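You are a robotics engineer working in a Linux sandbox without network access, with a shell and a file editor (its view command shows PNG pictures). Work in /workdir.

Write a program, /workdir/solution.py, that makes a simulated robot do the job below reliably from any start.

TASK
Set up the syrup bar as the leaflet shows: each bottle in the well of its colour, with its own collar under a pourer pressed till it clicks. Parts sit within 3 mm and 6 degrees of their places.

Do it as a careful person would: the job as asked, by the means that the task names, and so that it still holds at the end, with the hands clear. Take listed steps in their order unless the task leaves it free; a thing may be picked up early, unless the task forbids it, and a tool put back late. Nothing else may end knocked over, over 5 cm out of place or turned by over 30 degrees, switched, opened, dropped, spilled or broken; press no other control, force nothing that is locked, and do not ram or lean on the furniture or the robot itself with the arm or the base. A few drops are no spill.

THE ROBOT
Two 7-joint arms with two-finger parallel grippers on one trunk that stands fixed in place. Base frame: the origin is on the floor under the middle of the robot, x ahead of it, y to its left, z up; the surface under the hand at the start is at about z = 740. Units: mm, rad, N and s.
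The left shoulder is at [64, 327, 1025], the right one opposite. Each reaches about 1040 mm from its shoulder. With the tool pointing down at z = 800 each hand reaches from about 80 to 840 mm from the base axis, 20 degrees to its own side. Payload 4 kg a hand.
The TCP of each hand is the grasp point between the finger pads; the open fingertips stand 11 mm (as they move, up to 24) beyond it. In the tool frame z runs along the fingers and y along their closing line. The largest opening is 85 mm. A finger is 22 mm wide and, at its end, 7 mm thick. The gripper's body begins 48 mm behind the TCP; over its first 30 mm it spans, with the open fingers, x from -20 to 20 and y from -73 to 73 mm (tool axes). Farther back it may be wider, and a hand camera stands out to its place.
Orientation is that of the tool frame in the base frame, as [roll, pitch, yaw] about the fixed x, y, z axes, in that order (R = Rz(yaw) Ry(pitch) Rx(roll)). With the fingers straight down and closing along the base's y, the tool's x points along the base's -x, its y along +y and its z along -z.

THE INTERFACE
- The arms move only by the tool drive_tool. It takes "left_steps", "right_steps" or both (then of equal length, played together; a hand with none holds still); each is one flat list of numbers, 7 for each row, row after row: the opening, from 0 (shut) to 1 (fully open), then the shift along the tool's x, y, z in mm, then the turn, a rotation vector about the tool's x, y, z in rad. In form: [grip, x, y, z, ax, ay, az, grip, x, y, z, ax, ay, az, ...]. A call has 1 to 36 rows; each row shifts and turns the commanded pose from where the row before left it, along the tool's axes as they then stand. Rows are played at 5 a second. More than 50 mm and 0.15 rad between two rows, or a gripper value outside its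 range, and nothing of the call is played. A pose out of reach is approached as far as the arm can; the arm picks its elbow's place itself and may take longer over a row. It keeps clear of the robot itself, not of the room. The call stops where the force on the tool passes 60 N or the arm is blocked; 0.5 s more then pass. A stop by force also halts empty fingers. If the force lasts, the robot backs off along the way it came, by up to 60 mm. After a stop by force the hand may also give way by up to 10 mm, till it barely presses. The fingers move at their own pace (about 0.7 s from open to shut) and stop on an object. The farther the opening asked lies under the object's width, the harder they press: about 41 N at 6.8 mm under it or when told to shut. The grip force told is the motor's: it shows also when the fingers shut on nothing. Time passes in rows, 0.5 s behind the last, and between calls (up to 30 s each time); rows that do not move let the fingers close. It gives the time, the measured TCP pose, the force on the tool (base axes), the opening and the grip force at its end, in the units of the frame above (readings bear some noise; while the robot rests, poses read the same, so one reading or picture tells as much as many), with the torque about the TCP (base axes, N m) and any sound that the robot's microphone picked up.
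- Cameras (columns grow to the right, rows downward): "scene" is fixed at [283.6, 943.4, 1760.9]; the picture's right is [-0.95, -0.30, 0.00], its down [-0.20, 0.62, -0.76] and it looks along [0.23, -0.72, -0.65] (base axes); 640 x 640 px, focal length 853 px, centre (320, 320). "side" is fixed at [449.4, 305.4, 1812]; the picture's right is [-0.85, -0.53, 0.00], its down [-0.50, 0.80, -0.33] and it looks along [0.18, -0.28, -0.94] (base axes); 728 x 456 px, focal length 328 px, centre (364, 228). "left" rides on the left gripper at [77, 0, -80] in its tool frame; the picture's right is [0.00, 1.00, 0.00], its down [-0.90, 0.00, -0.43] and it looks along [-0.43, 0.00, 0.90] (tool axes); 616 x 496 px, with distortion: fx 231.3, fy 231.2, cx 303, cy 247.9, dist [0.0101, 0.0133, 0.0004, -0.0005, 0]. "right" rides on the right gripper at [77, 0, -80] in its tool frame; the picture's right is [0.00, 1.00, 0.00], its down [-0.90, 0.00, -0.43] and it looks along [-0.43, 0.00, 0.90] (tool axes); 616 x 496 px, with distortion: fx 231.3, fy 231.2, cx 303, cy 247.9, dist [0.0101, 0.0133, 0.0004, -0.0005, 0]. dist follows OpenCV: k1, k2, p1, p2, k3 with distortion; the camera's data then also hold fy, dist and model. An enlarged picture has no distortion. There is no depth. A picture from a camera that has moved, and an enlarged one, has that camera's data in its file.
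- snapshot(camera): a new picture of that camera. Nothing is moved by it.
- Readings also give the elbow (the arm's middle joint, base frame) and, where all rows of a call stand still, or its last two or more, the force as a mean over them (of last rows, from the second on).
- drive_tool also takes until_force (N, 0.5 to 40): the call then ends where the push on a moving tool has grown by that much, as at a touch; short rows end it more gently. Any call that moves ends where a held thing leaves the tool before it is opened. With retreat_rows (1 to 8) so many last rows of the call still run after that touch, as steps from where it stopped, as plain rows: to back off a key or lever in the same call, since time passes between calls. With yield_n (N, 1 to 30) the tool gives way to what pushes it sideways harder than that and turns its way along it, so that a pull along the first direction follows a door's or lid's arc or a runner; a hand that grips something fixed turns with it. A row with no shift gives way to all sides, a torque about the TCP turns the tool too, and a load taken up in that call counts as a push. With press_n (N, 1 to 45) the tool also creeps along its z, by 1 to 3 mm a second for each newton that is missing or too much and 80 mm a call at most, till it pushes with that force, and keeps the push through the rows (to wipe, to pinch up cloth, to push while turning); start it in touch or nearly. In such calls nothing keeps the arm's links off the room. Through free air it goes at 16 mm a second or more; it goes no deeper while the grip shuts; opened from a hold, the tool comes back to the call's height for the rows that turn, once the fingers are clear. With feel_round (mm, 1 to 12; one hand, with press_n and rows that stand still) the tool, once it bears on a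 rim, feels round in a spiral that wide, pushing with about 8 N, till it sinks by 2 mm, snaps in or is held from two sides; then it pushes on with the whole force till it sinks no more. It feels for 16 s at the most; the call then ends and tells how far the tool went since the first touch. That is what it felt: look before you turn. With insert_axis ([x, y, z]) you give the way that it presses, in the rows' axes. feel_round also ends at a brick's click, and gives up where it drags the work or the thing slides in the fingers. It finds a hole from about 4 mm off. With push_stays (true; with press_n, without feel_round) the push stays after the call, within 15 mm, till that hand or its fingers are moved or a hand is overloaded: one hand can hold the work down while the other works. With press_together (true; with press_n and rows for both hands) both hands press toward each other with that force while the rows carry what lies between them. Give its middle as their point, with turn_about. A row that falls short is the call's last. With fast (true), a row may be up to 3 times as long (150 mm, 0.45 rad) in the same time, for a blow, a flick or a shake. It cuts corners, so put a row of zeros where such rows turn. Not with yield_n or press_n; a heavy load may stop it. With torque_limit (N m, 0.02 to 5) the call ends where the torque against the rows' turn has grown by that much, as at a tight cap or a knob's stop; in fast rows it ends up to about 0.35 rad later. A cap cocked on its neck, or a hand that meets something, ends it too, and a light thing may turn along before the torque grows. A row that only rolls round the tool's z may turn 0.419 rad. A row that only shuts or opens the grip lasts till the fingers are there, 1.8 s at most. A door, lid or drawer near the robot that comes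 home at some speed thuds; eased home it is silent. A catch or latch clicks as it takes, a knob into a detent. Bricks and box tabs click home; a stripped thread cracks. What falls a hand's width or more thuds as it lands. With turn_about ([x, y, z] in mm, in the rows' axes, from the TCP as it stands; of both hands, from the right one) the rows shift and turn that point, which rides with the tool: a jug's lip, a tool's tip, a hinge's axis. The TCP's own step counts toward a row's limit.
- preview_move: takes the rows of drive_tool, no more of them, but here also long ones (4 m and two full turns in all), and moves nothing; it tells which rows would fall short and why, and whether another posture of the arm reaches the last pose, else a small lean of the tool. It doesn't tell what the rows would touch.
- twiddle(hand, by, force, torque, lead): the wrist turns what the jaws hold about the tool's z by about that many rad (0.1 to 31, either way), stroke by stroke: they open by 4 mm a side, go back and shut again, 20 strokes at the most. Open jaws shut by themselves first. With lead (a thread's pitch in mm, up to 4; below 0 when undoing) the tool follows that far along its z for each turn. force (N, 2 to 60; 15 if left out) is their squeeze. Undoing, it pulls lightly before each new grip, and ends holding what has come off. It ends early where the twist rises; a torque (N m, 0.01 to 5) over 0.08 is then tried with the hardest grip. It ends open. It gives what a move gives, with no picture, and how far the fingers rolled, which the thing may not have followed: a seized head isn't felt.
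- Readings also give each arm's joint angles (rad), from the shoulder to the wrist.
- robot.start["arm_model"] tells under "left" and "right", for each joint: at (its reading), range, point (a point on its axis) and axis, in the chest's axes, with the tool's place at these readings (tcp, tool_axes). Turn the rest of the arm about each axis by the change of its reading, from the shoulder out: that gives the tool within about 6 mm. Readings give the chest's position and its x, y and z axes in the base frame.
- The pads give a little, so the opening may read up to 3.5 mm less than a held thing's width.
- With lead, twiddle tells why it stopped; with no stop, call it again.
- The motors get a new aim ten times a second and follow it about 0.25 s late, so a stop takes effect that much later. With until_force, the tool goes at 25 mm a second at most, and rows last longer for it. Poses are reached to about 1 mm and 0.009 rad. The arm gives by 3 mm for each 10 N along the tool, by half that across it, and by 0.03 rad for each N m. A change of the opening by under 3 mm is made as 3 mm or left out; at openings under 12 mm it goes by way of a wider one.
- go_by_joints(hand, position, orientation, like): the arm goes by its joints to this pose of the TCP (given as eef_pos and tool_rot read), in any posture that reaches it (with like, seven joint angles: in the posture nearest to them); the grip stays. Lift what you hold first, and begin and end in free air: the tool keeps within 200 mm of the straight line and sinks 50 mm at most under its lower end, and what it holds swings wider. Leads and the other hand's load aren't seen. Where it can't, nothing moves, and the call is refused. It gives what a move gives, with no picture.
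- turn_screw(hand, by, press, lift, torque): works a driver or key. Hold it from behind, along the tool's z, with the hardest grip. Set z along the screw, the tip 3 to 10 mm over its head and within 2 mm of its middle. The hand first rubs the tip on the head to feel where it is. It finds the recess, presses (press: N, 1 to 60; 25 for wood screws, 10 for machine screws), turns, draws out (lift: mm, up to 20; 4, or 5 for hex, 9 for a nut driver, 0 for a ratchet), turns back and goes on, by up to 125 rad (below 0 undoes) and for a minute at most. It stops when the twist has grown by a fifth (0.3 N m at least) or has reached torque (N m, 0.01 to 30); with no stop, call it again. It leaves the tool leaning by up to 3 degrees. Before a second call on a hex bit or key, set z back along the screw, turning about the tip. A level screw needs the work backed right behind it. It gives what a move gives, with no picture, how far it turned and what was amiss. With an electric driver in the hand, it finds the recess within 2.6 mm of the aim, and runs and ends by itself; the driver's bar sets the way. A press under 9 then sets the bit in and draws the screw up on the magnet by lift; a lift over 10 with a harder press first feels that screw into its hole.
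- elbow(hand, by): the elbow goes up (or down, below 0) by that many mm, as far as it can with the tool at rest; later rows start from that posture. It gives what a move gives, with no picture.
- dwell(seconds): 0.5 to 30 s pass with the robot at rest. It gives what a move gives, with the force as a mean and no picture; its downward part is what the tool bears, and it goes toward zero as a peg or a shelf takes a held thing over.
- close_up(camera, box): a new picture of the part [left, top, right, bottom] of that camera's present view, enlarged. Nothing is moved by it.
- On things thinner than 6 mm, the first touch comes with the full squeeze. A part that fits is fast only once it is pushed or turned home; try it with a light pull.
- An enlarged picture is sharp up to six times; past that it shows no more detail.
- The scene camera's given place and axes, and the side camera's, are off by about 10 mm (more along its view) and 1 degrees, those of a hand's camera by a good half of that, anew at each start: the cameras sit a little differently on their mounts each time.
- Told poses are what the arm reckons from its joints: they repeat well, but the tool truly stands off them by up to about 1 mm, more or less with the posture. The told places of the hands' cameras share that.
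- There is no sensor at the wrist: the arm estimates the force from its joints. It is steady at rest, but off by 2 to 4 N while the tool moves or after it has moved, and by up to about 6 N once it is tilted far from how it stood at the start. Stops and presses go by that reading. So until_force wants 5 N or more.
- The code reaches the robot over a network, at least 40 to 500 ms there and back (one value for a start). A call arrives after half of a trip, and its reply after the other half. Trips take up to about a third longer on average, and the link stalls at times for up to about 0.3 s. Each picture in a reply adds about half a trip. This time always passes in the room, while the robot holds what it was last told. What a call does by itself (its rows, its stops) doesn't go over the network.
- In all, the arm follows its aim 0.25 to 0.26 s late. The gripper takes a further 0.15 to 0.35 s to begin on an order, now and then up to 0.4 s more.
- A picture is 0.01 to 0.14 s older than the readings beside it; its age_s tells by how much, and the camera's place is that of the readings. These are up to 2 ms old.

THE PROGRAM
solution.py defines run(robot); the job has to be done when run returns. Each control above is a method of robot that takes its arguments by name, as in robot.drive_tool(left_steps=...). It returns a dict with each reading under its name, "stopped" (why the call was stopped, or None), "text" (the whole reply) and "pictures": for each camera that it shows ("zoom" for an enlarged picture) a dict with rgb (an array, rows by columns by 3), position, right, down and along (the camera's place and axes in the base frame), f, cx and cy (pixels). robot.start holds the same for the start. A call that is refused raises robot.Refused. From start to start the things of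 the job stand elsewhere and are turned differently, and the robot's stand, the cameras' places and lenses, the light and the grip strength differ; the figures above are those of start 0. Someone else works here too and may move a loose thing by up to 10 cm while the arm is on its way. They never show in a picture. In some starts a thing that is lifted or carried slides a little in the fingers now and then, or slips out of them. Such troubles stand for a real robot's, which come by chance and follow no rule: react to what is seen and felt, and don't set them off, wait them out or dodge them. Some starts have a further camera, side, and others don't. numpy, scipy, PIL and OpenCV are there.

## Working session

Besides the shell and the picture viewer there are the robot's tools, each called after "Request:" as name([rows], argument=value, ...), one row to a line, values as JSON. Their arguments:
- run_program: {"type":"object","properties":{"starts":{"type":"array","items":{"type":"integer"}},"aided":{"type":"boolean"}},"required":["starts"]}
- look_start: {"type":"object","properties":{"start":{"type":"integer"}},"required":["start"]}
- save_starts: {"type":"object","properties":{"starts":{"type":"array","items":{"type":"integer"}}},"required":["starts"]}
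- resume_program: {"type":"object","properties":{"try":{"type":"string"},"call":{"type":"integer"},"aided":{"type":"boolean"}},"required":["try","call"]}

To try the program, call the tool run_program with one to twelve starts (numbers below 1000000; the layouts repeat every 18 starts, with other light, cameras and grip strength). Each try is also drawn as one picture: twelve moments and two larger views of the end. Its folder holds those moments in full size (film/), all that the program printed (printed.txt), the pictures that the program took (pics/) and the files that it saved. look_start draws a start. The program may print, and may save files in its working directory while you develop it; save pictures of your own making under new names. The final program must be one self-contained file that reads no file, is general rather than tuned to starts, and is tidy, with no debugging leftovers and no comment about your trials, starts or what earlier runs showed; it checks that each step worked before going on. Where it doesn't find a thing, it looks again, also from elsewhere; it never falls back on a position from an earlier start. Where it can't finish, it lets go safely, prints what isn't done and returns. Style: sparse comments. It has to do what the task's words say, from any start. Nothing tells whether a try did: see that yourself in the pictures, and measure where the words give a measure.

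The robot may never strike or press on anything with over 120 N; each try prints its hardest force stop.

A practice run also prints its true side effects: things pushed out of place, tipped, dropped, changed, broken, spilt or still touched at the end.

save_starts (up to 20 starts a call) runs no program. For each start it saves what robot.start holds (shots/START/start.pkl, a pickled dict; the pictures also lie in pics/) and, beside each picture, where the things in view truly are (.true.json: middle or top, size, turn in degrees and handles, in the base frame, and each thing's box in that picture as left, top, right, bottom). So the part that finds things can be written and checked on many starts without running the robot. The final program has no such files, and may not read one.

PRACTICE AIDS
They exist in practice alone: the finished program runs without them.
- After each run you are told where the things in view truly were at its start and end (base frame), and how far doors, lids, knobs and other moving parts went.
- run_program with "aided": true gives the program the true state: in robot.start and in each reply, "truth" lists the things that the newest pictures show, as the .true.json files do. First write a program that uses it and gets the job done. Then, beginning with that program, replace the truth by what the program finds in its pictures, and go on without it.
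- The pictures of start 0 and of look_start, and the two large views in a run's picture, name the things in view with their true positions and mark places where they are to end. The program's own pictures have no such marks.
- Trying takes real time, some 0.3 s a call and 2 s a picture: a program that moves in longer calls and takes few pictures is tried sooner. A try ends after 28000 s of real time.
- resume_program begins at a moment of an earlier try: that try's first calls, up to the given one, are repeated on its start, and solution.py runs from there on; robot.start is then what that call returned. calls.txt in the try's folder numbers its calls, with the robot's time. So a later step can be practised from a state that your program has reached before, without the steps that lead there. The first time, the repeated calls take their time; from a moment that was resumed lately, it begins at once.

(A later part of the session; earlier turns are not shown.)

```bash
cd /workdir; cat src/c_parts.py
```

```text
# Weights on red, green and blue that rise from the table (or from white) into each stuff.
CONTRAST = {"red": (0.75, -0.55, -0.3), "yellow": (0.42, 0.25, -0.87), "green": (-0.62, 0.77, -0.15),
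            "purple": (0.05, -0.66, 0.76), "blue": (-0.6, 0.0, 0.79), "pink": (0.66, -0.75, 0.07),
            "wood": (0.7, -0.17, -0.7), "teal": (-0.8, 1.0, 0.0), "dark": (-0.15, -0.15, -0.1),
            "bright": (0.2, 0.2, 0.2)}
LYING = turn("y", 90)


def marks(stuff, weight, points):
    return [(stuff, weight / len(points), point) for point in np.asarray(points, float)]


def flat(xs, ys, z):
    return box(xs, ys, (z,))


class Rest:
    """A way for a thing to rest on the table, with the marks that it then shows around its origin."""

    def __init__(self, marks, rot=np.eye(3), height=0.0, yaws=(0,)):
        self.marks, self.frame, self.yaws = marks, pose(rot, (0, 0, height)), yaws


class Part:
    """A loose thing. Its frame has the origin under its middle and z up, as it stands in the finished bar."""

    def __init__(self, kind, colour=None):
        self.kind, self.colour = kind, colour
        self.name = f"{colour} {kind}" if colour else kind
        self.small = kind in ("collar", "pourer")
        self.frame, self.circles, self.misses = None, [], 0
        self.placed = self.perched = self.sure = False
        around = range(0, 360, 10)
        if kind == "bottle":
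            self.pieces = [(colour, lathe((23, 0), (24.8, 2), (24.8, 52))), ("plain", lathe((25, 51), (25, 85))),
                           (colour, lathe((24.8, 85), (24.8, 96), (24, 105), (22, 112), (19, 118), (16, 122))),
                           ("plain", lathe((11.8, 122), (11.8, 146), (10.9, 148)))]
            self.circles = [(colour, 8.9, 148.0), ("plain", 10.9, 148.0)]
            self.solids = [(25, 0, 122), (12, 122, 148)]
            self.rests = [
                Rest(marks(colour, 0.4, ring(10, 20, 4)) + marks(colour, 0.6, ring(16, 104, 8))
                     + marks(colour, -0.4, ring(42, 112, 8))),
                Rest(marks(colour, 1, flat((8, 20, 90, 102, 112), (-13, 0, 13), 28))
                     + marks(colour, -0.5, flat((10, 60, 110), (-40, 40), 24))
                     + marks(colour, -0.4, flat((-20, 136), (0,), 24)), LYING, 25, around)]
        elif kind == "collar":
            self.pieces = [(colour, lathe((17.5, 0), (18, 0.6), (18, 11.4), (17.5, 12)))]
            self.circles = [(colour, 17.6, 12.0), (colour, -12.8, 12.0)]
            self.solids = [(18, 0, 12)]
            self.rests = [
                Rest(marks(colour, 1, ring(15.3, 8, 12)) + marks(colour, -0.8, ring(26, 8, 12))
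                     + marks(colour, -0.2, ring(2, 8, 2))),
                Rest(marks(colour, 1, flat((3, 9), (-13, -5, 5, 13), 20))
                     + marks(colour, -0.9, flat((-10, 22), (-10, 0, 10), 20)), LYING, 18, range(0, 180, 10))]
        elif kind == "pourer":
            self.pieces = [("dark", lathe((15.2, 0), (15.7, 0.6), (15.7, 17.3), (12, 19.5))),
                           ("plain", lathe((4.2, 24), (2.8, 48)))]
            self.circles = [("plain", 2.8, 48.0), ("plain", 12.2, 0.0), ("plain", 15.2, 0.0)]
            self.solids = [(16, 0, 20), (5, 20, 48)]
            self.rests = [
                Rest(marks("dark", 0.75, flat((3, 9, 15), (-11, 0, 11), 16))
                     + marks("steel", 0.4, flat((29, 34, 39, 44), (0,), 16))
                     + marks("dark", -0.3, flat((-11, 30), (-11, 11), 16))
                     + marks("dark", -0.3, flat((3, 15), (-24, 24), 16))
                     + marks("steel", -0.3, flat((34, 44), (-10, 10), 16)), LYING, 16, around),
                Rest(marks("dark", 0.75, ring(12, 12, 10)) + marks("steel", 0.3, box((0,), (0,), (32, 44)))
                     + marks("dark", -0.7, ring(24, 12, 10))),
                Rest([], turn("y", 112.8), 21.2, around)]
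        elif kind == "cup":
            self.pieces = [("plain", lathe((25, 0), (25, 86))), (None, lathe((18, 86), (19, 120)))]
            self.circles = [("dark", 22.8, 86.0), ("plain", 25.0, 86.0)]
            self.solids = [(25, 0, 86), (20, 86, 120)]
            self.rests = [
                Rest(marks("straws", 0.7, ring(8, 108, 6)) + marks("dark", 0.7, ring(19, 86, 10))
                     + marks("dark", -0.3, ring(30, 86, 10)) + marks("straws", -0.5, ring(50, 108, 8))),
                Rest(marks("straws", 0.7, flat((98, 110), (-8, 8), 28))
                     + marks("steel", 0.4, flat((10, 40, 70), (-12, 12), 28))
                     + marks("steel", -0.4, flat((10, 40, 70), (-38, 38), 28))
                     + marks("straws", -0.3, flat((40, 160), (0,), 28)), LYING, 25, around)]
        elif kind == "post":
            self.pieces = [("wood", lathe((6, 0), (7, 1), (7, 190))), ("plain", lathe((4, 190), (4, 203), (2, 207.9)))]
            self.circles = [("bright", 2.0, 208.0), ("plain", 7.0, 190.0)]
            self.solids = [(7, 0, 190), (4, 190, 208)]
            self.rests = [
                Rest([]),
                Rest(marks("wood", 0.9, flat(range(6, 190, 20), (0,), 8)) + marks("steel", 0.2, [(200, 0, 8)])
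                     + marks("wood", -0.5, flat((20, 100, 180), (-16, 16), 8))
                     + marks("wood", -0.3, flat((-12, 206), (0,), 8)), LYING, 7, range(0, 360, 3))]
        elif kind == "sign":
            self.pieces = [("pink", box((-156, 156), (-4, 4), (0, 50)))] + [
                ("pink", box((132 * s, 156 * s), (-14, 14), (0, 16))) for s in (1, -1)]
            self.solids = []
            ends = (-148, -130, -110, 110, 130, 148)
            self.rests = [
                Rest(marks("pink", 1, box(ends, (0,), (12, 44))) + marks("pink", -0.5, flat(ends, (-20, 20), 52))
                     + marks("pink", -0.4, flat((-172, 172), (0,), 28)), yaws=range(0, 180, 2))]
        elif kind == "block":
            self.pieces = [("wood", box((-60, 60), (-25, 25), (0, BLOCK_TOP)))]
            self.rests = [
                Rest(marks("wood", 1, flat((-52, -12, 12, 52), (-18, 0, 18), BLOCK_TOP))
                     + marks("wood", -0.6, flat((-50, 0, 50), (-42, 42), BLOCK_TOP))
                     + marks("wood", -0.4, flat((-76, 76), (-15, 15), BLOCK_TOP)), yaws=range(0, 180, 3))]

    @property
    def settled(self):
        """Whether it is at its place: done, or perched there and still to be put right."""
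        return self.placed or self.perched

    @property
    def rest(self):
        return min(self.rests, key=lambda rest: 0 if self.frame is None else abs(rest.frame[2, 2] - self.frame[2, 2]))

    def lookalikes(self):
        """The frames that it may have for all that a distant look tells: a pourer reversed, or with its spout down."""
        if self.kind != "pourer" or self.frame[2, 2] > 0.7:
            return [self.frame]
        cap, yaw = apply(self.frame, (0, 0, 9)), np.degrees(np.arctan2(*self.frame[1::-1, 2]))
        floor = self.frame[2, 3] - self.rest.frame[2, 3]
        others = [pose(turn("z", yaw + flip)) @ rest.frame for flip in (0, 180) for rest in self.rests[::2]
                  if flip or rest is not self.rest]
        return [self.frame] + [shifted(frame, (*(cap - apply(frame, (0, 0, 9)))[:2], floor)) for frame in others]

    def hulls(self, frame=None):
        return [apply(self.frame if frame is None else frame, points) for _, points in self.pieces]

    def middle(self, frame=None):
        return np.vstack(self.hulls(frame)).mean(0)

    def edges(self, view, frame):
        """Runs of edge points: each with its normals into the stuff, the stuff, and the pixels that hide it."""
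        hulls = self.hulls(frame)
        far = [np.linalg.norm(hull.mean(0) - view.place) for hull in hulls]
        for k, ((stuff, _), world) in enumerate(zip(self.pieces, hulls)):
            if stuff is None:
                continue
            uv = view.project(world)
            order = cv2.convexHull(uv.astype(np.float32), returnPoints=False).ravel()
            order = np.r_[order, order[0]]
            sides = np.diff(uv[order], axis=0)
            length = np.r_[0, np.cumsum(np.linalg.norm(np.diff(world[order], axis=0), axis=1) + 1e-6)]
            at = np.linspace(0, length[-1], int(np.clip(length[-1] / 2, 24, 160)), endpoint=False) + 0.5
            points = np.stack([np.interp(at, length, world[order, d]) for d in range(3)], -1)
            normal = unit(sides[np.searchsorted(length, at) - 1])[:, ::-1] * [1, -1]
            normal *= np.sign(dot(uv.mean(0) - view.project(points), normal))[:, None]
            nearer = [hull for j, hull in enumerate(hulls) if j != k and (far[j] < far[k] or self.kind == "sign")]
            yield points, normal, stuff, view.cover(nearer, 0.7)
        for stuff, radius, z in self.circles:
            if dot(view.place - apply(frame, [0, 0, z]), frame[:3, 2]) * (1 if z else -1) > 15:
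                count = int(12 + 3 * abs(radius))
                points = apply(frame, ring(abs(radius), z, count))
                out = ring(np.sign(radius), 0, count) @ frame[:3, :3].T
                above = [hull for hull, (_, own) in zip(hulls, self.pieces) if own[:, 2].min() >= z > 0]
                yield points, view.across(points, np.cross(out, frame[:3, 2]), -out), stuff, view.cover(above, 0)


class Rack:
    @staticmethod
    def edges(view, frame):
        points, inward = rack_edges()
        points, inward = apply(frame, points), inward @ frame[:3, :3].T
        yield points, view.across(points, np.cross(inward, UP), inward), "teal", False


RACK_REST = Rest(marks("teal", 1, flat((-30, 34, 64), range(-216, 217, 72), RACK_TOP))
                 + marks("teal", -0.5, flat((-90, 100), range(-200, 201, 80), RACK_TOP))
                 + marks("teal", -0.5, flat((-30, 50), (-260, 260), RACK_TOP)), yaws=range(-30, 31, 2))
LEAFLET_LEAN = pose(turn("y", 29))
LEAFLET_REST = Rest(
    marks("teal", 1, apply(LEAFLET_LEAN, box((0,), (-14, -26, -172, -184), (58, 68))))
    + marks("teal", 0.5, apply(LEAFLET_LEAN, box((0,), (-43, -71, -100, -128, -156), (36, 54))))
    + marks("teal", -0.5, apply(LEAFLET_LEAN, box((0,), (-20, -100, -180), (6, 86))))
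    + marks("teal", -0.3, apply(LEAFLET_LEAN, box((0,), (8, -202), (30, 60))))
    + marks("steel", 0.3, apply(LEAFLET_LEAN, box((0,), (20, 185, -175), (95, 130)))), yaws=range(-24, 25, 3))


def search(views, rest, region, step, table, hidden=(), count=1):
    """The likeliest frames of a thing that rests so within the region, each with its score."""
    pad = int(max(np.linalg.norm(point[:2]) for _, _, point in rest.marks) / step) + 1
    nx, ny = int((region[1] - region[0]) / step) + 1, int((region[3] - region[2]) / step) + 1
    xs, ys = region[0] + step * np.arange(-pad, nx + pad), region[2] + step * np.arange(-pad, ny + pad)
    masks = [view.map("hand") | view.cover(hidden, 1.5) for view in views]
    weights = np.array([(view.f / np.linalg.norm(grid(xs, ys, table) - view.place, axis=-1)) ** 2 for view in views])
    layers = {}
    for stuff, z in {(stuff, round(point[2])) for stuff, _, point in rest.marks}:
        seen = np.array([view.sample(np.where(mask, np.float32("nan"), view.map(stuff)), grid(xs, ys, table + z))
                         for view, mask in zip(views, masks)])
        total = (weights * np.isfinite(seen)).sum(0) + 0.01 * (len(views) - 1) + 1e-6
        layers[stuff, z] = (np.nansum(weights * seen, 0) / total).astype(np.float32)
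    best, best_yaw = np.full((nx, ny), -9.0), np.zeros((nx, ny))
    for yaw in rest.yaws:
        score, rot = np.zeros((nx, ny), np.float32), turn("z", yaw)
        for stuff, weight, point in rest.marks:
            i, j = np.round((rot @ point)[:2] / step).astype(int) + pad
            score += weight * layers[stuff, round(point[2])][i:i + nx, j:j + ny]
        best_yaw[score > best] = yaw
        best = np.maximum(best, score)
    found = []
    for _ in range(count):
        i, j = np.unravel_index(cv2.blur(best, (3, 3)).argmax(), best.shape)
        found.append((pose(turn("z", best_yaw[i, j]), (xs[i + pad], ys[j + pad], table)) @ rest.frame, best[i, j]))
        cv2.circle(best, (int(j), int(i)), int(16 / step), -9.0, -1)
    return found


def outline(view, thing, frame, masked, floor=0.0):
    """Points on the edges that the thing shows in this view, with normals into the stuff and its name."""
    shown = []
    for points, normal, stuff, covered in thing.edges(view, frame):
        free = (view.sample((~(covered | masked)).astype(np.float32), points) > 0.99) & (points[:, 2] > floor)
        if free.any():
            shown.append((points[free], normal[free], stuff))
    return shown


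def fit(views, thing, frame, twists, reaches=(5, 3, 1.5, 1), hidden=(), floor=0.0):
    """Moves the frame along the twists till the thing's edges lie on the pictures' edges.

    Each twist is a shift and a turn about the frame's origin, as large as one may expect. Returns the
    frame and the share of the thing's outline that the pictures bear out, NaN if hardly any of it shows.
    """
    twists, held, share = np.asarray(twists, float), np.zeros(len(twists)), 0.0
    views = [view for view in views if view.faces(frame[:3, 3])]
    masks = [view.map("hand") | view.cover(hidden, 1.5) for view in views]
    for reach in reaches:
        blocks, total = [], 0
        for view, masked in zip(views, masks):
            for points, normal, stuff in outline(view, thing, frame, masked, floor):
                if stuff == "plain":
                    continue
                scale = view.scale(points)
                offset, slope, _ = find_edges(view.map(CONTRAST[stuff]), view.project(points), normal,
                                              int(reach * np.median(scale) + 1.5))
                ok = slope > 0.005 / max(1, view.f / 600)
                g = view.gradient(points, normal)
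                jac = np.c_[g, np.cross(points - frame[:3, 3], g)] @ twists.T
                blocks.append((jac[ok], offset[ok], np.maximum(reach / 4 * scale[ok], 0.5),
                               np.maximum(0.7 * scale[ok], 1.0)))
                total += len(points)
        if total < 12:
            return frame, np.nan
        jac, offset, sigma, near = (np.concatenate(column) for column in zip(*blocks))
        step, rest = solve(jac, offset, sigma, held, np.ones(len(twists)))
        held += step
        move = step @ twists
        frame = pose(cv2.Rodrigues(move[3:])[0] @ frame[:3, :3], frame[:3, 3] + move[:3])
        share = (abs(rest) < near).sum() / total
    return frame, share


def match(view, thing, frame, twists, hidden=(), floor=0.0, pivot=None):
    """Like fit, for one close view: tries many poses and goes by the edges' directions, not their colours."""
    runs = outline(view, thing, frame, view.map("hand") | view.cover(hidden, 1.5), floor)
    if sum(len(run[0]) for run in runs) < 12:
        return frame, np.nan
    points, normal = (np.concatenate([run[k] for run in runs]) for k in (0, 1))
    facing = np.round(np.arctan2(normal[:, 1], normal[:, 0]) * 12 / np.pi).astype(int) % 12
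    weight = 1 / np.sqrt(np.bincount(facing)[facing] + 4)
    scale, pivot = view.scale(points), frame[:3, 3] if pivot is None else pivot
    random, best = np.random.default_rng(0), np.zeros((1, len(twists)))
    for spread, blur in ((1.2, 1.2), (0.4, 0.7), (0.15, 0.5), (0.06, 0.5), (0.02, 0.5)):
        tried = np.vstack([best, np.repeat(best, 1500 // len(best), 0)])
        tried[len(best):] += random.normal(0, spread, tried[len(best):].shape)
        moves = tried @ twists
        motions = pose(Rotation.from_rotvec(moves[:, 3:]).as_matrix(), pivot + moves[:, :3]) @ pose(pos=-pivot)
        u, v = np.moveaxis(view.project(apply(motions, points)).round().clip(0, view.size - 1).astype(int), -1, 0)
        off = view.map("edges")[facing, v, u] / np.maximum(blur * scale, 1.5)
        share = np.exp(-0.5 * off ** 2) @ weight / weight.sum()
        order = np.argsort(0.01 * (tried ** 2).sum(1) - share)
        best = tried[order[:15]]
    return motions[order[0]] @ frame, share[order[0]]


def best_match(view, thing, frames, twists, **options):
    matches = [match(view, thing, frame, twists, **options) for frame in frames]
    return max(matches, key=lambda result: np.nan_to_num(result[1]))


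def table_twists(rest, spread=6.0):
    return np.diag([1, 1, 0, 0, 0, 1 / 40])[[0, 1, 5][:2 + (len(rest.yaws) > 1)]] * spread


def sightings(views, part, rest, region, table, hidden, count, step=3.0):
    """Frames that the part may have in this rest, each with how well the pictures bear it out, the best first."""
    found = []
    for frame, score in search(views, rest, region, step, table, hidden, count):
        if score > 0.15:
            reaches = (9, 5, 3, 1.5, 1) if part.kind in ("bottle", "block", "cup") else (5, 3, 1.5, 1)
            frame, share = fit(views, part, frame, table_twists(rest), reaches, hidden)
            found.append((np.sqrt(score * np.nan_to_num(share)), frame))
    found.sort(key=lambda sighting: -sighting[0])
    return [(quality, frame) for k, (quality, frame) in enumerate(found)
            if all(np.linalg.norm((frame - other)[:3, 3]) > 25 for _, other in found[:k])]
```

```bash
cd /workdir; cat src/d_plan.py
```

```text
UPPER_ARM, FOREARM, WRIST = 420.0, 314.0, 310.0
FULL_REACH = 727.0
ELBOW_UP = [0, 0.2, 0, 1.7, 0, 0.9, 0]
WIDE = 85.0
MARGIN, PLANNED_SQUEEZE, MOST_SQUEEZE = 22.0, 10.0, 14.0


def attitude(azimuth, tilt, roll=0.0):
    """Tool axes with the camera toward the azimuth and the fingers tilted from straight down toward the camera."""
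    return turn("z", azimuth) @ turn("x", roll) @ turn("y", np.negative(tilt)) @ np.diag([1.0, -1, -1])


def attitude_angles(frame):
    x, y, z = frame[:3, :3].T
    azimuth = np.arctan2(y[0], -y[1])
    ahead = np.array([np.cos(azimuth), np.sin(azimuth), 0])
    return np.degrees([azimuth, np.arctan2(z @ ahead, x @ ahead), np.arcsin(-y[2])])


def posture(shoulder, tools):
    """With the elbow up: shoulder-to-wrist distance, wrist and elbow points, and the three wrist angles."""
    z = tools[..., :3, 2]
    wrist = tools[..., :3, 3] - WRIST * z
    span = np.linalg.norm(wrist - shoulder, axis=-1, keepdims=True)
    out = (wrist - shoulder) / span
    up = unit(UP - out * out[..., 2:])
    foot = (UPPER_ARM ** 2 - FOREARM ** 2 + span ** 2) / (2 * span)
    elbow = shoulder + foot * out + np.sqrt(np.maximum(UPPER_ARM ** 2 - foot ** 2, 0)) * up
    fore = unit(wrist - elbow)
    hinge = unit(np.cross(fore, z))
    return (span[..., 0], wrist, elbow, angle_about(np.cross(up, out), hinge, fore), angle_about(fore, z, hinge),
            angle_about(hinge, -tools[..., :3, 1], z))


def strain(shoulder, tools):
    """How awkward these tool poses are for the arm; infinite where they are out of its range."""
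    span, _, _, twist, bend, roll = posture(shoulder, tools)
    cost = (ramp(span, 690, FULL_REACH) + ramp(span, 400, 300) + 1.5 * ramp(bend, 35, 10) + ramp(bend, 98, 113)
            + ramp(abs(twist), 90, 140) + ramp(abs(roll), 120, 160) + abs(roll) / 400)
    out = (span > FULL_REACH) | (span < 300) | (bend < 10) | (bend > 113) | (abs(twist) > 140) | (abs(roll) > 160)
    return np.where(out, np.inf, cost)


def hand_spheres(gap):
    """Centres and radii, in the tool frame, of spheres that fill out the hand."""
    half, tip = gap / 2, tip_reach(gap)
    finger = ([(x, half + 3.6, tip - back, 3.6) for x in (-7.4, 0, 7.4) for back in (3.6, 11, 20, 30)]
              + [(x, half + 9.5, tip - back, 4) for x in (-4, 4) for back in (10, 18, 26)]
              + [(0, half + 12, tip - 35, 10), (0, half + 20, tip - 48, 12), (0, 56, -74, 14), (0, 38, -88, 15),
                 (0, (half + 78) / 2, (tip - 122) / 2, 12), (0, 18, -69, 21), (56, 24, -151, 26)]
              + [(x, y, z, 7) for x in (-13, 13) for y, z in ((half + 9, tip - 43), ((half + 22) / 2, tip / 2 - 52))])
    body = ([(0, 0, -98, 38), (78, 0, -102, 24), (52, 0, -114, 14), (56, 0, -151, 26), (-44, 0, -94, 18),
             (-44, 0, -112, 18)] + [(0, 0, z, 48) for z in range(-140, -330, -35)])
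    return np.vstack([finger, np.multiply(finger, [1, -1, 1, 1]), body])


class Solid:
    """A box, or a cylinder about z if a radius is given."""

    def __init__(self, frame, xs=(0, 0), ys=(0, 0), zs=(0, 0), radius=None):
        spans = np.array([xs, ys, zs] if radius is None else [(-radius, radius)] * 2 + [zs], float)
        self.frame, self.radius = frame @ pose(pos=spans.mean(1)), radius
        self.half = abs(spans[:, 1] - spans[:, 0]) / 2
        self.corners = apply(frame, box(*spans))

    def distance(self, points):
        local = (points - self.frame[:3, 3]) @ self.frame[:3, :3]
        over = abs(local) - self.half
        if self.radius is not None:
            over = np.stack([np.hypot(local[:, 0], local[:, 1]) - self.radius, over[:, 2]], -1)
        return np.linalg.norm(np.maximum(over, 0), axis=-1) + np.minimum(over.max(-1), 0)


def solids_of(part, frame=None):
    frame = part.frame if frame is None else frame
    if part.kind == "sign":
        return [Solid(frame, *zip(points.min(0), points.max(0))) for _, points in part.pieces]
    return [Solid(frame, zs=(low, high), radius=radius) for radius, low, high in part.solids]


def clearance(centres, radii, solids, most=30.0):
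    """For each set of spheres, how near it comes to any solid."""
    flat_centres = centres.reshape(-1, 3)
    flat_radii = np.broadcast_to(radii, centres.shape[:-1]).ravel()
    near = np.full(len(flat_radii), most)
    low, high = (flat_centres.T - flat_radii - most).copy(), (flat_centres.T + flat_radii + most).copy()
    for solid in solids:
        a, b = solid.corners.min(0), solid.corners.max(0)
        beside = (low[0] < b[0]) & (high[0] > a[0]) & (low[1] < b[1]) & (high[1] > a[1])
        close = np.flatnonzero(beside & (low[2] < b[2]))
        near[close] = np.minimum(near[close], solid.distance(flat_centres[close]) - flat_radii[close])
    return near.reshape(centres.shape[:-1]).min(-1)


def arm_spheres(shoulder, tools, gap):
    hand = hand_spheres(gap)
    _, wrist, elbow, *_ = posture(shoulder, tools)
    fore = wrist[:, None] + (elbow - wrist)[:, None] * np.array([0.2, 0.45, 0.7])[:, None]
    return np.concatenate([apply(tools, hand[:, :3]), fore], 1), np.r_[hand[:, 3], 55, 60, 65]


class Grasp:
    """The tool's pose in a part's frame: the part's point `at` lies `deep` behind the fingertips."""

    def __init__(self, width, tilt, at, deep, aside=0.0, cost=0.0, final=True, along=0.0, roll=0.0):
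        rot = attitude(0, tilt, roll)
        self.width, self.cost, self.final = width, cost, final
        self.point = np.array([along, 0, at], float)
        self.frame = pose(rot, self.point - rot @ [-aside * np.sign(tilt), 0, tip_reach(width) - deep])


def from_top(width, at, floor, tilts, aside=0.0, along=0.0, roll=0.0):
    """Grasps along a standing part whose lowest finger corner stays at the floor height."""
    grasps = []
    for tilt in tilts:
        sin, cos = abs(np.sin(np.radians(tilt))), np.cos(np.radians(tilt))
        shift = aside * min(1, abs(tilt) / 25)
        cost = abs(tilt - 5) / 60 + abs(along) / 60 + abs(roll) / 8
        deep = (at - floor - (11 - shift) * sin) / cos
        grasps.append(Grasp(width, tilt, at, deep, shift, cost, not roll, along, roll))
    return grasps


def from_side(width, at, depth, tilts, cost=0.0, final=True, floor=-np.inf):
    """Grasps across a lying part that reach this deep past its axis, and along it not below the floor."""
    grasps = []
    for tilt in tilts:
        sin, cos = np.sin(np.radians(tilt)), np.cos(np.radians(tilt))
        deep = (depth - 11 * abs(cos)) / sin
        for side in (1, -1):
            grasps.append(Grasp(width, tilt * side, max(at, floor + deep * cos + 11 * sin), deep,
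                                cost=cost + abs(tilt - 50) / 120, final=final and tilt <= 90))
    return grasps


def grasps_for(part, frame, fine):
    standing = frame[2, 2] > 0.7
    leans = [*range(-30, 51, 5)] if fine else [-30, -20, -10, 0, 10, 20, 28, 35, 42, 50]
    sides = [*range(35, 141, 5)] if fine else [35, 45, 55, 65, 78, 90, 105, 120, 135]
    steep = [tilt for tilt in sides if 60 < tilt < 125]
    if part.kind == "bottle":
        return from_top(24, 138, 124, leans) if standing else from_side(50, 60, 20, sides, final=False)
    if part.kind == "collar":
        return from_top(36, 6, 1.3, leans, aside=5) if standing else from_side(36, 7, 15, sides, floor=1)
    if part.kind == "cup":
        return from_top(50, 79, 66, leans) if standing else from_side(50, 55, 20, sides)
    if part.kind == "post":
        return from_top(14, 182, 165, leans + [-42]) if standing else from_side(14, 170, 5.5, sides) + [
            Grasp(14, tilt * side, 176, 1.5, -8, cost=0.5) for tilt in (50, 65) for side in (1, -1)]
    if part.kind == "sign":
        return [grasp for along in (0, 40, -40, 80, -80) for roll in ((0, 6, -6, 12, -12, 18, -18) if fine else (0,))
                for grasp in from_top(8, 41, 25, leans + [57], along=along, roll=roll)]
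    if standing:
        return from_top(31.5, 10, 1.5, leans, aside=3)
    end_to_end = [Grasp(48, 0, 24, deep, cost=0.6, final=False, roll=roll) for deep in (13, 10) for roll in (90, -90)]
    return (from_side(31.5, 9, 14, sides, floor=0.5) + from_side(31.5, 9, 9, steep, 0.6, floor=0.5) + end_to_end
            + from_side(7.5, 35, 12, sides, 0.8, False) + from_side(7.5, 35, 7, steep, 1.0, False)
            + fine * (from_side(31.5, 9, 5, steep, 1.5, False) + from_side(7.5, 38, 4, steep, 1.5, False)))


def twins(part, frame, fine):
    """The frames that the part may be said to have, by its symmetry."""
    frames = frame @ pose(turn("z", np.arange(0, 360, 180 if part.kind == "sign" else 4 if fine else 12)))
    if part.kind == "collar" and frame[2, 2] < 0.7:
        frames = np.concatenate([frames, frames @ pose(turn("x", 180), (0, 0, 12))])
    return frames


def rate(shoulder, tools, gaps, solids, table, rise, own=()):
    """Cost and finger opening for coming straight down from rise above each of these tool poses, around own."""
    cost = strain(shoulder, tools) + strain(shoulder, shifted(tools, UP * rise)).clip(0, None) * 0.3
    cost[tools[:, 2, 2] > -0.15] = np.inf
    best, opening = np.full(len(tools), np.inf), np.zeros(len(tools))
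    ok = np.flatnonzero(np.isfinite(cost))
    for k, gap in enumerate(gaps):
        if len(ok):
            centres, radii = arm_spheres(shoulder, tools[ok], gap)
            over_table = centres[..., 2] - radii - table
            room = np.minimum(clearance(centres, radii, solids), np.where(radii > 5, over_table - 4, 99).min(-1))
            room = np.minimum(room, clearance(centres + UP * 14, radii, solids))
            rolled = abs(tools[ok, 2, 1]) > 0.05
            for up in (5, 10, 16, 24) if rolled.any() else ():
                room[rolled] *= clearance(centres[rolled] + UP * up, radii, own) > 1
            extra = np.where((room < 1.5) | (over_table.min(-1) < 0.8), np.inf, 2 * ramp(room, 14, 1.5) ** 2 + 0.5 * k)
            opening[ok] = np.where(extra < best[ok], gap, opening[ok])
            best[ok] = np.minimum(best[ok], extra)
            ok = ok[extra > 0.5 * (k + 1)]
    return cost + best, opening


def eased(length, speed):
    """Shares of a way of this length at which rows end: short steps at both ends, speed at most between."""
    marks = [0.0]
    while marks[-1] < length or len(marks) < 2:
        marks.append(marks[-1] + min(speed, 14 + 0.7 * marks[-1], 12 + 0.45 * (length - marks[-1])))
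    return np.array(marks[1:]) / marks[-1]


def line(start, end, speed=45.0):
    swing = Rotation.from_matrix(start[:3, :3].T @ end[:3, :3]).as_rotvec()
    way = end[:3, 3] - start[:3, 3]
    share = eased(max(np.linalg.norm(way), 350 * np.linalg.norm(swing)), speed)[:, None]
    return pose(start[:3, :3] @ Rotation.from_rotvec(share * swing).as_matrix(), start[:3, 3] + share * way)


def arches(start, end, body, table, speed, keep_tilt):
    """Ways up, across and down from start to end for these spheres, the lowest and plainest first."""
    first, last = attitude_angles(start), attitude_angles(end)
    last[0] = first[0] + (last[0] - first[0] + 180) % 360 - 180
    other = last - [360 * np.sign(last[0] - first[0] + 1e-9), 0, 0]
    hang = [(frame[2, 3] - apply(frame, body[:, :3])[:, 2] + body[:, 3]).max() for frame in (start, end)]
    near_by = np.linalg.norm((end - start)[:2, 3]) + 3 * angle_between(start, end) < 60
    for height, goal, dip in product((0,) * int(near_by) + (175, 215, 255, 300, 350), (last, other),
                                     (0,) if keep_tilt else (0, 0.5, 1)):
        a, b = (shifted(frame, UP * max(0, table + height + h - frame[2, 3])) for frame, h in zip((start, end), hang))
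        sweep = np.linalg.norm(goal - first) + dip * (abs(first[1]) + abs(goal[1]))
        share = eased(max(np.linalg.norm((b - a)[:3, 3]), 6.2 * sweep), speed)[:, None]
        angles = first + share * (goal - first)
        angles[:, 1:] *= 1 - dip * np.sin(np.pi * share)
        across = pose(attitude(*angles.T), a[:3, 3] + share * (b - a)[:3, 3])
        yield np.concatenate([line(start, a, 40)] * int(a[2, 3] > start[2, 3]) + [across]
                             + [line(b, end, 40)] * int(b[2, 3] > end[2, 3]))


def within_reach(shoulder, tools, limit):
    """The poses, drawn toward the shoulder where the wrist would be farther from it than the limit."""
    out = posture(shoulder, tools)[1] - shoulder
    spare = np.linalg.norm(out[:, :2], axis=1) - np.sqrt(np.maximum(limit ** 2 - out[:, 2] ** 2, 0))
    return shifted(tools, -unit(out * (1, 1, 0)) * np.maximum(spare, 0)[:, None])


def route(shoulder, start, end, gap, solids, table, squeeze, load=np.zeros((0, 3)), keep_tilt=False):
    """Tool poses from start to end over everything on the table, or None.

    squeeze: how much of the usual margin may be given up. load: carried points in the tool frame.
    """
    limit = max(712, *posture(shoulder, np.array([start, end]))[0])
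    body = np.vstack([hand_spheres(gap), np.c_[load, np.zeros(len(load))]])

    def slack(tools):
        tools = np.concatenate([start[None], tools])
        span, _, _, twist, bend, roll = posture(shoulder, tools)
        if (span[1:].min() < 280 or bend[1:].min() < min(10, bend[0]) or bend[1:].max() > max(114, bend[0])
                or abs(np.diff([roll, twist])).max() > 60 or abs(roll[1:]).max() > 168):
            return -np.inf
        dense = np.concatenate([tools[1:], (tools[1:] + tools[:-1]) / 2])
        centres, radii = arm_spheres(shoulder, dense, gap)
        centres, radii = np.concatenate([centres, apply(dense, load)], 1), np.r_[radii, np.zeros(len(load))]
        off = np.min([np.linalg.norm((dense - frame)[:, :2, 3], axis=1) + 2 * angle_between(dense, frame)
                      for frame in (start, end)], 0)
        room = np.minimum(clearance(centres, radii, solids), (centres[..., 2] - radii).min(-1) - table + 2)
        return (room - np.minimum(MARGIN, 0.4 * off)).min() if room.min() > 0 else -np.inf

    for aside in np.vstack([(0, 0, 0), ring(110, 0, 8)]):
        lead = within_reach(shoulder, line(start, shifted(start, aside), 25), limit)
        if aside.any() and slack(lead) < -squeeze:
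            continue
        best, most = None, -squeeze
        for arch in arches(lead[-1], end, body, table, 38 if len(load) else 45, keep_tilt):
            tools = np.concatenate([lead] * int(aside.any()) + [within_reach(shoulder, arch, limit)])
            spare = slack(tools)
            if spare >= 0:
                return tools
            if spare > most:
                best, most = tools, spare
        if best is not None:
            return best
    return None
```

```bash
cd /workdir; cat src/e_job.py
```

```text
class Failure(Exception):
    pass


class NoWay(Failure):
    pass


class Link:
    """The robot's controls, with the newest readings and the count of clicks heard."""

    def __init__(self, robot):
        self.robot, self.reading, self.clicks = robot, robot.start, 0

    def call(self, control, **arguments):
        try:
            reply = getattr(self.robot, control)(**arguments)
        except self.robot.Refused as refusal:
            raise Failure(f"{control} was refused: {refusal}") from None
        count_call(reply)  #dev
        if "left_eef_pos" in reply:
            self.reading = reply
        self.clicks += sum(row.startswith("heard") and ("snap" in row or "click" in row)
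                           for row in reply["text"].splitlines())
        return reply


class Arm:
    def __init__(self, link, name):
        self.link, self.name, self.side = link, name, 1 if name == "left" else -1
        start = link.reading
        self.shoulder = np.array([60.0, 330.0 * self.side, 0]) + start["chest position"]
        self.eye, self.lens = Eye(), start["pictures"][name]
        self.opening, self.aim = 1.0, self.tool
        self.rest = pose(attitude(15 * self.side, 12), (400, 490 * self.side, 1130))

    def read(self, what):
        return self.link.reading[f"{self.name}_{what}"]

    @property
    def tool(self):
        return pose(Rotation.from_euler("xyz", self.read("tool_rot")).as_matrix(), self.read("eef_pos"))

    @property
    def gap(self):
        return self.read("finger_gap")

    def rows(self, tools, split=True):
        rows, at = [], self.aim
        for tool in tools:
            step = np.linalg.inv(at) @ tool
            count = int(max(np.linalg.norm(step[:3, 3]) / 49, np.radians(angle_between(at, tool)) / 0.147)) + 1
            swing = Rotation.from_matrix(step[:3, :3]).as_rotvec() / (count if split else 1)
            for k in range(count if split else 1):
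                shift = Rotation.from_rotvec(-k * swing).apply(step[:3, 3]) / (count if split else 1)
                rows.append([self.opening, *shift, *swing])
            at = tool
        return np.array(rows)

    def drive(self, tools, **options):
        """Plays these tool poses. Returns why the arm stopped early, or None."""
        rows = self.rows(tools)
        for first in range(0, len(rows), 36):
            reply = self.link.call("drive_tool", **{f"{self.name}_steps": rows[first:first + 36].ravel().tolist()},
                                   **options)
            if reply["stopped"]:
                break
        tool, aim = self.tool, tools[-1]
        astray = np.linalg.norm((tool - aim)[:3, 3]) > 2.5 or angle_between(tool, aim) > 0.7
        trust = 1.0 if reply["stopped"] or astray else 0.25
        swing = Rotation.from_matrix(aim[:3, :3].T @ tool[:3, :3]).as_rotvec()
        self.aim = pose(aim[:3, :3] @ cv2.Rodrigues(trust * swing)[0], (aim + trust * (tool - aim))[:3, 3])
        log(" ", self.name, len(rows), options, "at", tool[:3, 3], attitude_angles(tool).round(1), "err", (tool - aim)[:3, 3], "F", self.read("contact_force"), "gap", self.gap, "q", np.degrees(self.read("joint angles")).round(), notes(reply))  #dev
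        return reply["stopped"]

    def move(self, tool, speed=45.0):
        return self.drive([*line(self.aim, tool, speed), tool])

    def creep(self, tool, force, step=5.0):
        """Moves slowly and stops at a touch. Returns whether it touched."""
        count = int(np.linalg.norm((tool - self.aim)[:3, 3]) / step) + 1
        way = [pose(tool[:3, :3], at) for at in np.linspace(self.aim[:3, 3], tool[:3, 3], count + 1)[1:]]
        return self.drive(way, until_force=force) is not None

    def press(self, force, rows, along=np.zeros(3), **options):
        way = [shifted(self.aim, along * (k + 1) / rows) for k in range(rows)]
        self.drive(way, press_n=force, insert_axis=(-self.aim[2, :3]).tolist(), **options)
        self.aim = self.tool

    def rise(self, tool):
        """Goes up to the pose, also where a push has left the commanded pose below the measured one."""
        for _ in range(3):
            if self.move(tool, 30) or self.tool[2, 3] > tool[2, 3] - 2.5:
                break

    def open_to(self, gap):
        self.opening = float(np.clip(gap / WIDE, 0, 1))
        return self.drive([self.aim] * 2)

    def holds(self, width):
        return self.read("grasp_force") > 5 and width - 4.5 < self.gap < width + 2.5

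    def reaches(self, tools):
        tools = tools[np.unique(np.linspace(0, len(tools) - 1, 36).round().astype(int))]
        try:
            reply = self.link.call("preview_move", **{f"{self.name}_steps": self.rows(tools, False).ravel().tolist()})
        except Failure:
            return False
        if "every row is in reach" not in reply["text"]: log("  preview:", reply["text"][:260])  #dev
        return "every row is in reach" in reply["text"]

    def unwind(self):
        """Goes to the resting pose in the plain elbow-up posture."""
        self.move(shifted(self.aim, UP * max(0, 1110 - self.aim[2, 3])))
        if self.aim[0, 3] > 560:
            self.move(pose(self.aim[:3, :3], (520, self.aim[1, 3], 1130)))
        self.link.call("go_by_joints", hand=self.name, position=self.rest[:3, 3].tolist(), like=ELBOW_UP,
                       orientation=Rotation.from_matrix(self.rest[:3, :3]).as_euler("xyz").tolist())
        self.aim = self.tool

    def look(self, points=None):
        """A picture of the whole view, or an enlarged one around these points."""
        whole = View(self.lens, self.eye, self.tool, self.gap)
        frame = [0, 0, *whole.size.tolist()]
        if points is not None:
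            uv = whole.project(points).clip(0, whole.size)
            half = np.clip((np.ptp(uv, axis=0) / whole.size).max() * 0.6, 1 / 10, 1 / 2) * whole.size
            middle = ((uv.min(0) + uv.max(0)) / 2).clip(half, whole.size - half)
            frame = np.r_[middle - half, middle + half].astype(int).tolist()
        picture = self.link.call("close_up", camera=self.name, box=frame)["pictures"]["zoom"]
        view = View(picture, self.eye, self.tool, self.gap)
        keep(view)  #dev
        return view


# For each kind: height of its origin in the finished bar, and how far it goes down from the first touch.
SEATS = {"bottle": (WELL_FLOOR, 29), "collar": (WELL_FLOOR + 122, 26), "pourer": (WELL_FLOOR + 137, 11),
         "cup": (WELL_FLOOR, 29), "post": (WELL_FLOOR, 29), "sign": (WELL_FLOOR + 190, 18)}
LIFT, HOVER, ABOVE = 42.0, 60.0, 15.0


class Plan:
    """How an arm takes a part and where it sets it: at its goal if final, else at a stopover on the table."""

    def __init__(self, cost, arm, part, grasp, pick, pick_gap, place, place_gap, final):
        self.cost, self.arm, self.part, self.grasp, self.final = cost, arm, part, grasp, final
        self.pick, self.pick_gap, self.place, self.place_gap = pick, pick_gap, place, place_gap
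        self.held = np.linalg.inv(grasp.frame)
        self.target = place @ self.held
        self.rise = ABOVE + final * SEATS[part.kind][1]

    def over_target(self):
        return shifted(self.target @ np.linalg.inv(self.held), UP * self.rise)


def cheapest(plans, count):
    """So many of each arm's plans, the cheapest first."""
    kept = []
    for plan in sorted(plans, key=lambda plan: plan.cost):
        if sum(other.arm is plan.arm for other in kept) < count:
            kept.append(plan)
    return kept


class Bench:
    """What is known of the table, and the planning over it."""

    def __init__(self, arms):
        self.arms, self.active = arms, None
        self.rack = self.leaflet = self.block = None
        self.parts = ([Part(kind, colour) for kind in ("bottle", "collar") for colour in FLAVOURS]
                      + [Part(kind) for kind in ["pourer"] * 5 + ["cup", "post", "post", "sign"]])

    @property
    def table(self):
        return TABLE if self.rack is None else self.rack[2, 3]

    def fixtures(self):
        solids = []
        if self.rack is not None:
            solids += [Solid(self.rack, (RACK_FRONT, RACK_BACK), (-RACK_END, RACK_END), (0, RACK_TOP - 0.5)),
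                       Solid(self.rack, (RACK_FRONT, RACK_BACK), (-RACK_END - 16, RACK_END + 16), (0, 6))]
        if self.leaflet is not None:
            solids += [Solid(self.leaflet @ LEAFLET_LEAN, (-6, 10), (-216, 216), (0, 330)),
                       Solid(self.leaflet, (40, 200), (-216, 216), (0, 70))]
        if self.block is not None:
            solids.append(Solid(self.block, (-61, 61), (-26, 26), (0, 30)))
        return solids

    def solids(self, arm, without=None):
        idle = next(other for other in self.arms if other is not arm)
        solids = self.fixtures() + [Solid(pose(pos=idle.rest[:3, 3]), zs=(-30, 450), radius=115)]
        return solids + [solid for part in self.parts if part is not without and part.frame is not None
                         for solid in solids_of(part)]

    def ends(self, arm, part, frame, grasps, margins, rise, fine=False):
        """For each of the grasps, the best few tool poses at this frame: (cost, pose, finger opening)."""
        solids, ends = self.solids(arm, part), {}
        for width in {grasp.width for grasp in grasps}:
            group = [grasp for grasp in grasps if grasp.width == width]
            tools = twins(part, frame, fine)[None] @ np.array([grasp.frame for grasp in group])[:, None]
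            rated = rate(arm.shoulder, tools.reshape(-1, 4, 4), np.add(width, margins), solids, self.table, rise,
                         solids_of(part, frame))
            for grasp, own, cost, gap in zip(group, tools, *np.reshape(rated, (2, len(group), -1))):
                ends[grasp] = [(cost[k], own[k], gap[k]) for k in np.argsort(cost)[:3] if np.isfinite(cost[k])]
        return {grasp: ends[grasp] for grasp in grasps if ends[grasp]}

    def picks(self, part, frame, fine=False):
        grasps = grasps_for(part, frame, fine)
        return {arm: self.ends(arm, part, frame, grasps, (18, 9, 5)[:2 + fine], LIFT, fine) for arm in self.arms}

    def plans(self, part, picks, goal, final=True):
        """Ways to set the part at goal after one of these picks, the best first."""
        plans, rise = [], ABOVE + final * SEATS[part.kind][1]
        for arm, own in picks.items():
            grasps = [grasp for grasp in own if grasp.final or not final]
            for grasp, places in self.ends(arm, part, goal, grasps, (12, 7), rise).items():
                for pick, place in product(own[grasp], places):
                    cost = (pick[0] + place[0] + grasp.cost + 0.3 * (arm is not self.active)
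                            + angle_between(pick[1], place[1]) / 400)
                    plans.append(Plan(cost, arm, part, grasp, *pick[1:], *place[1:], final))
        return cheapest(plans, 24)

    def stopovers(self, part):
        """Free places in easy reach where the part can be set down and taken anew."""
        spots = grid(np.arange(400, 561, 20.0), np.arange(-420, 421, 20.0), self.table + 12).reshape(-1, 3)
        solids = self.solids(self.arms[0], part)
        room = clearance(spots[:, None], 0.0, solids, 200.0 if part.kind == "sign" else 90.0)
        cost = -room + np.linalg.norm(spots[:, :2] - (450, self.rack[1, 3]), axis=1) / 10
        for _ in range(3):
            spot = spots[cost.argmin()]
            if room[cost.argmin()] > (165 if part.kind == "sign" else 42):
                rest = part.rests[0]
                for yaw in range(0, 180 if part.kind == "sign" else 360, 30) if len(rest.yaws) > 1 else (0,):
                    yield pose(turn("z", yaw), (spot[0], spot[1], self.table)) @ rest.frame
            cost[np.linalg.norm(spots - spot, axis=1) < 120] = np.inf

    def options(self, part, goal):
        """Plans that take the part to its goal or, if that is too awkward, to a stopover, the best first."""
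        for fine in (False, True):
            picks = self.picks(part, part.frame, fine)
            direct, relayed = self.plans(part, picks, goal), []
            least = direct[0].cost if direct else np.inf
            for spot in self.stopovers(part) if least > 4.2 and part.kind != "post" else ():
                first = cheapest(self.plans(part, picks, spot, final=False), 8)
                second = self.plans(part, self.picks(part, spot), goal) if first else []
                if second and second[0].cost < least - 0.5:
                    relayed += first
                    total = first[0].cost + second[0].cost
                    for plan in first:
                        plan.cost = 1 + 0.6 * plan.cost + second[0].cost
                    if total < 6:
                        break
            yield from cheapest(direct + relayed, 30)

    def empty_way(self, arm, start, end, gap, squeeze):
        return route(arm.shoulder, start, end, gap, self.solids(arm), self.table, squeeze)

    def carry_way(self, plan, start, end, squeeze):
        part, arm = plan.part, plan.arm
        if part.kind == "sign":
            load = box(np.linspace(-156, 156, 27), (-12, 12), (0, 50))
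        else:
            load = np.vstack([ring(radius, z, 8) for radius, low, high in part.solids
                              for z in np.linspace(low, high, int((high - low) / 30) + 2)])
        return route(arm.shoulder, start, end, plan.grasp.width, self.solids(arm, part), self.table, squeeze,
                     apply(plan.held, load), keep_tilt=part.kind in ("bottle", "cup") and part.rest is part.rests[0])

    def hover(self, arm, tool, least=HOVER):
        """The pose over this one from which the open hand looks."""
        tools = np.array([shifted(tool, UP * up) for up in least + np.arange(0, 150, 25)])
        tools = within_reach(arm.shoulder, tools, FULL_REACH)
        room = clearance(*arm_spheres(arm.shoulder, tools, WIDE), self.solids(arm))
        return tools[np.minimum(room, 8).argmax()]
```

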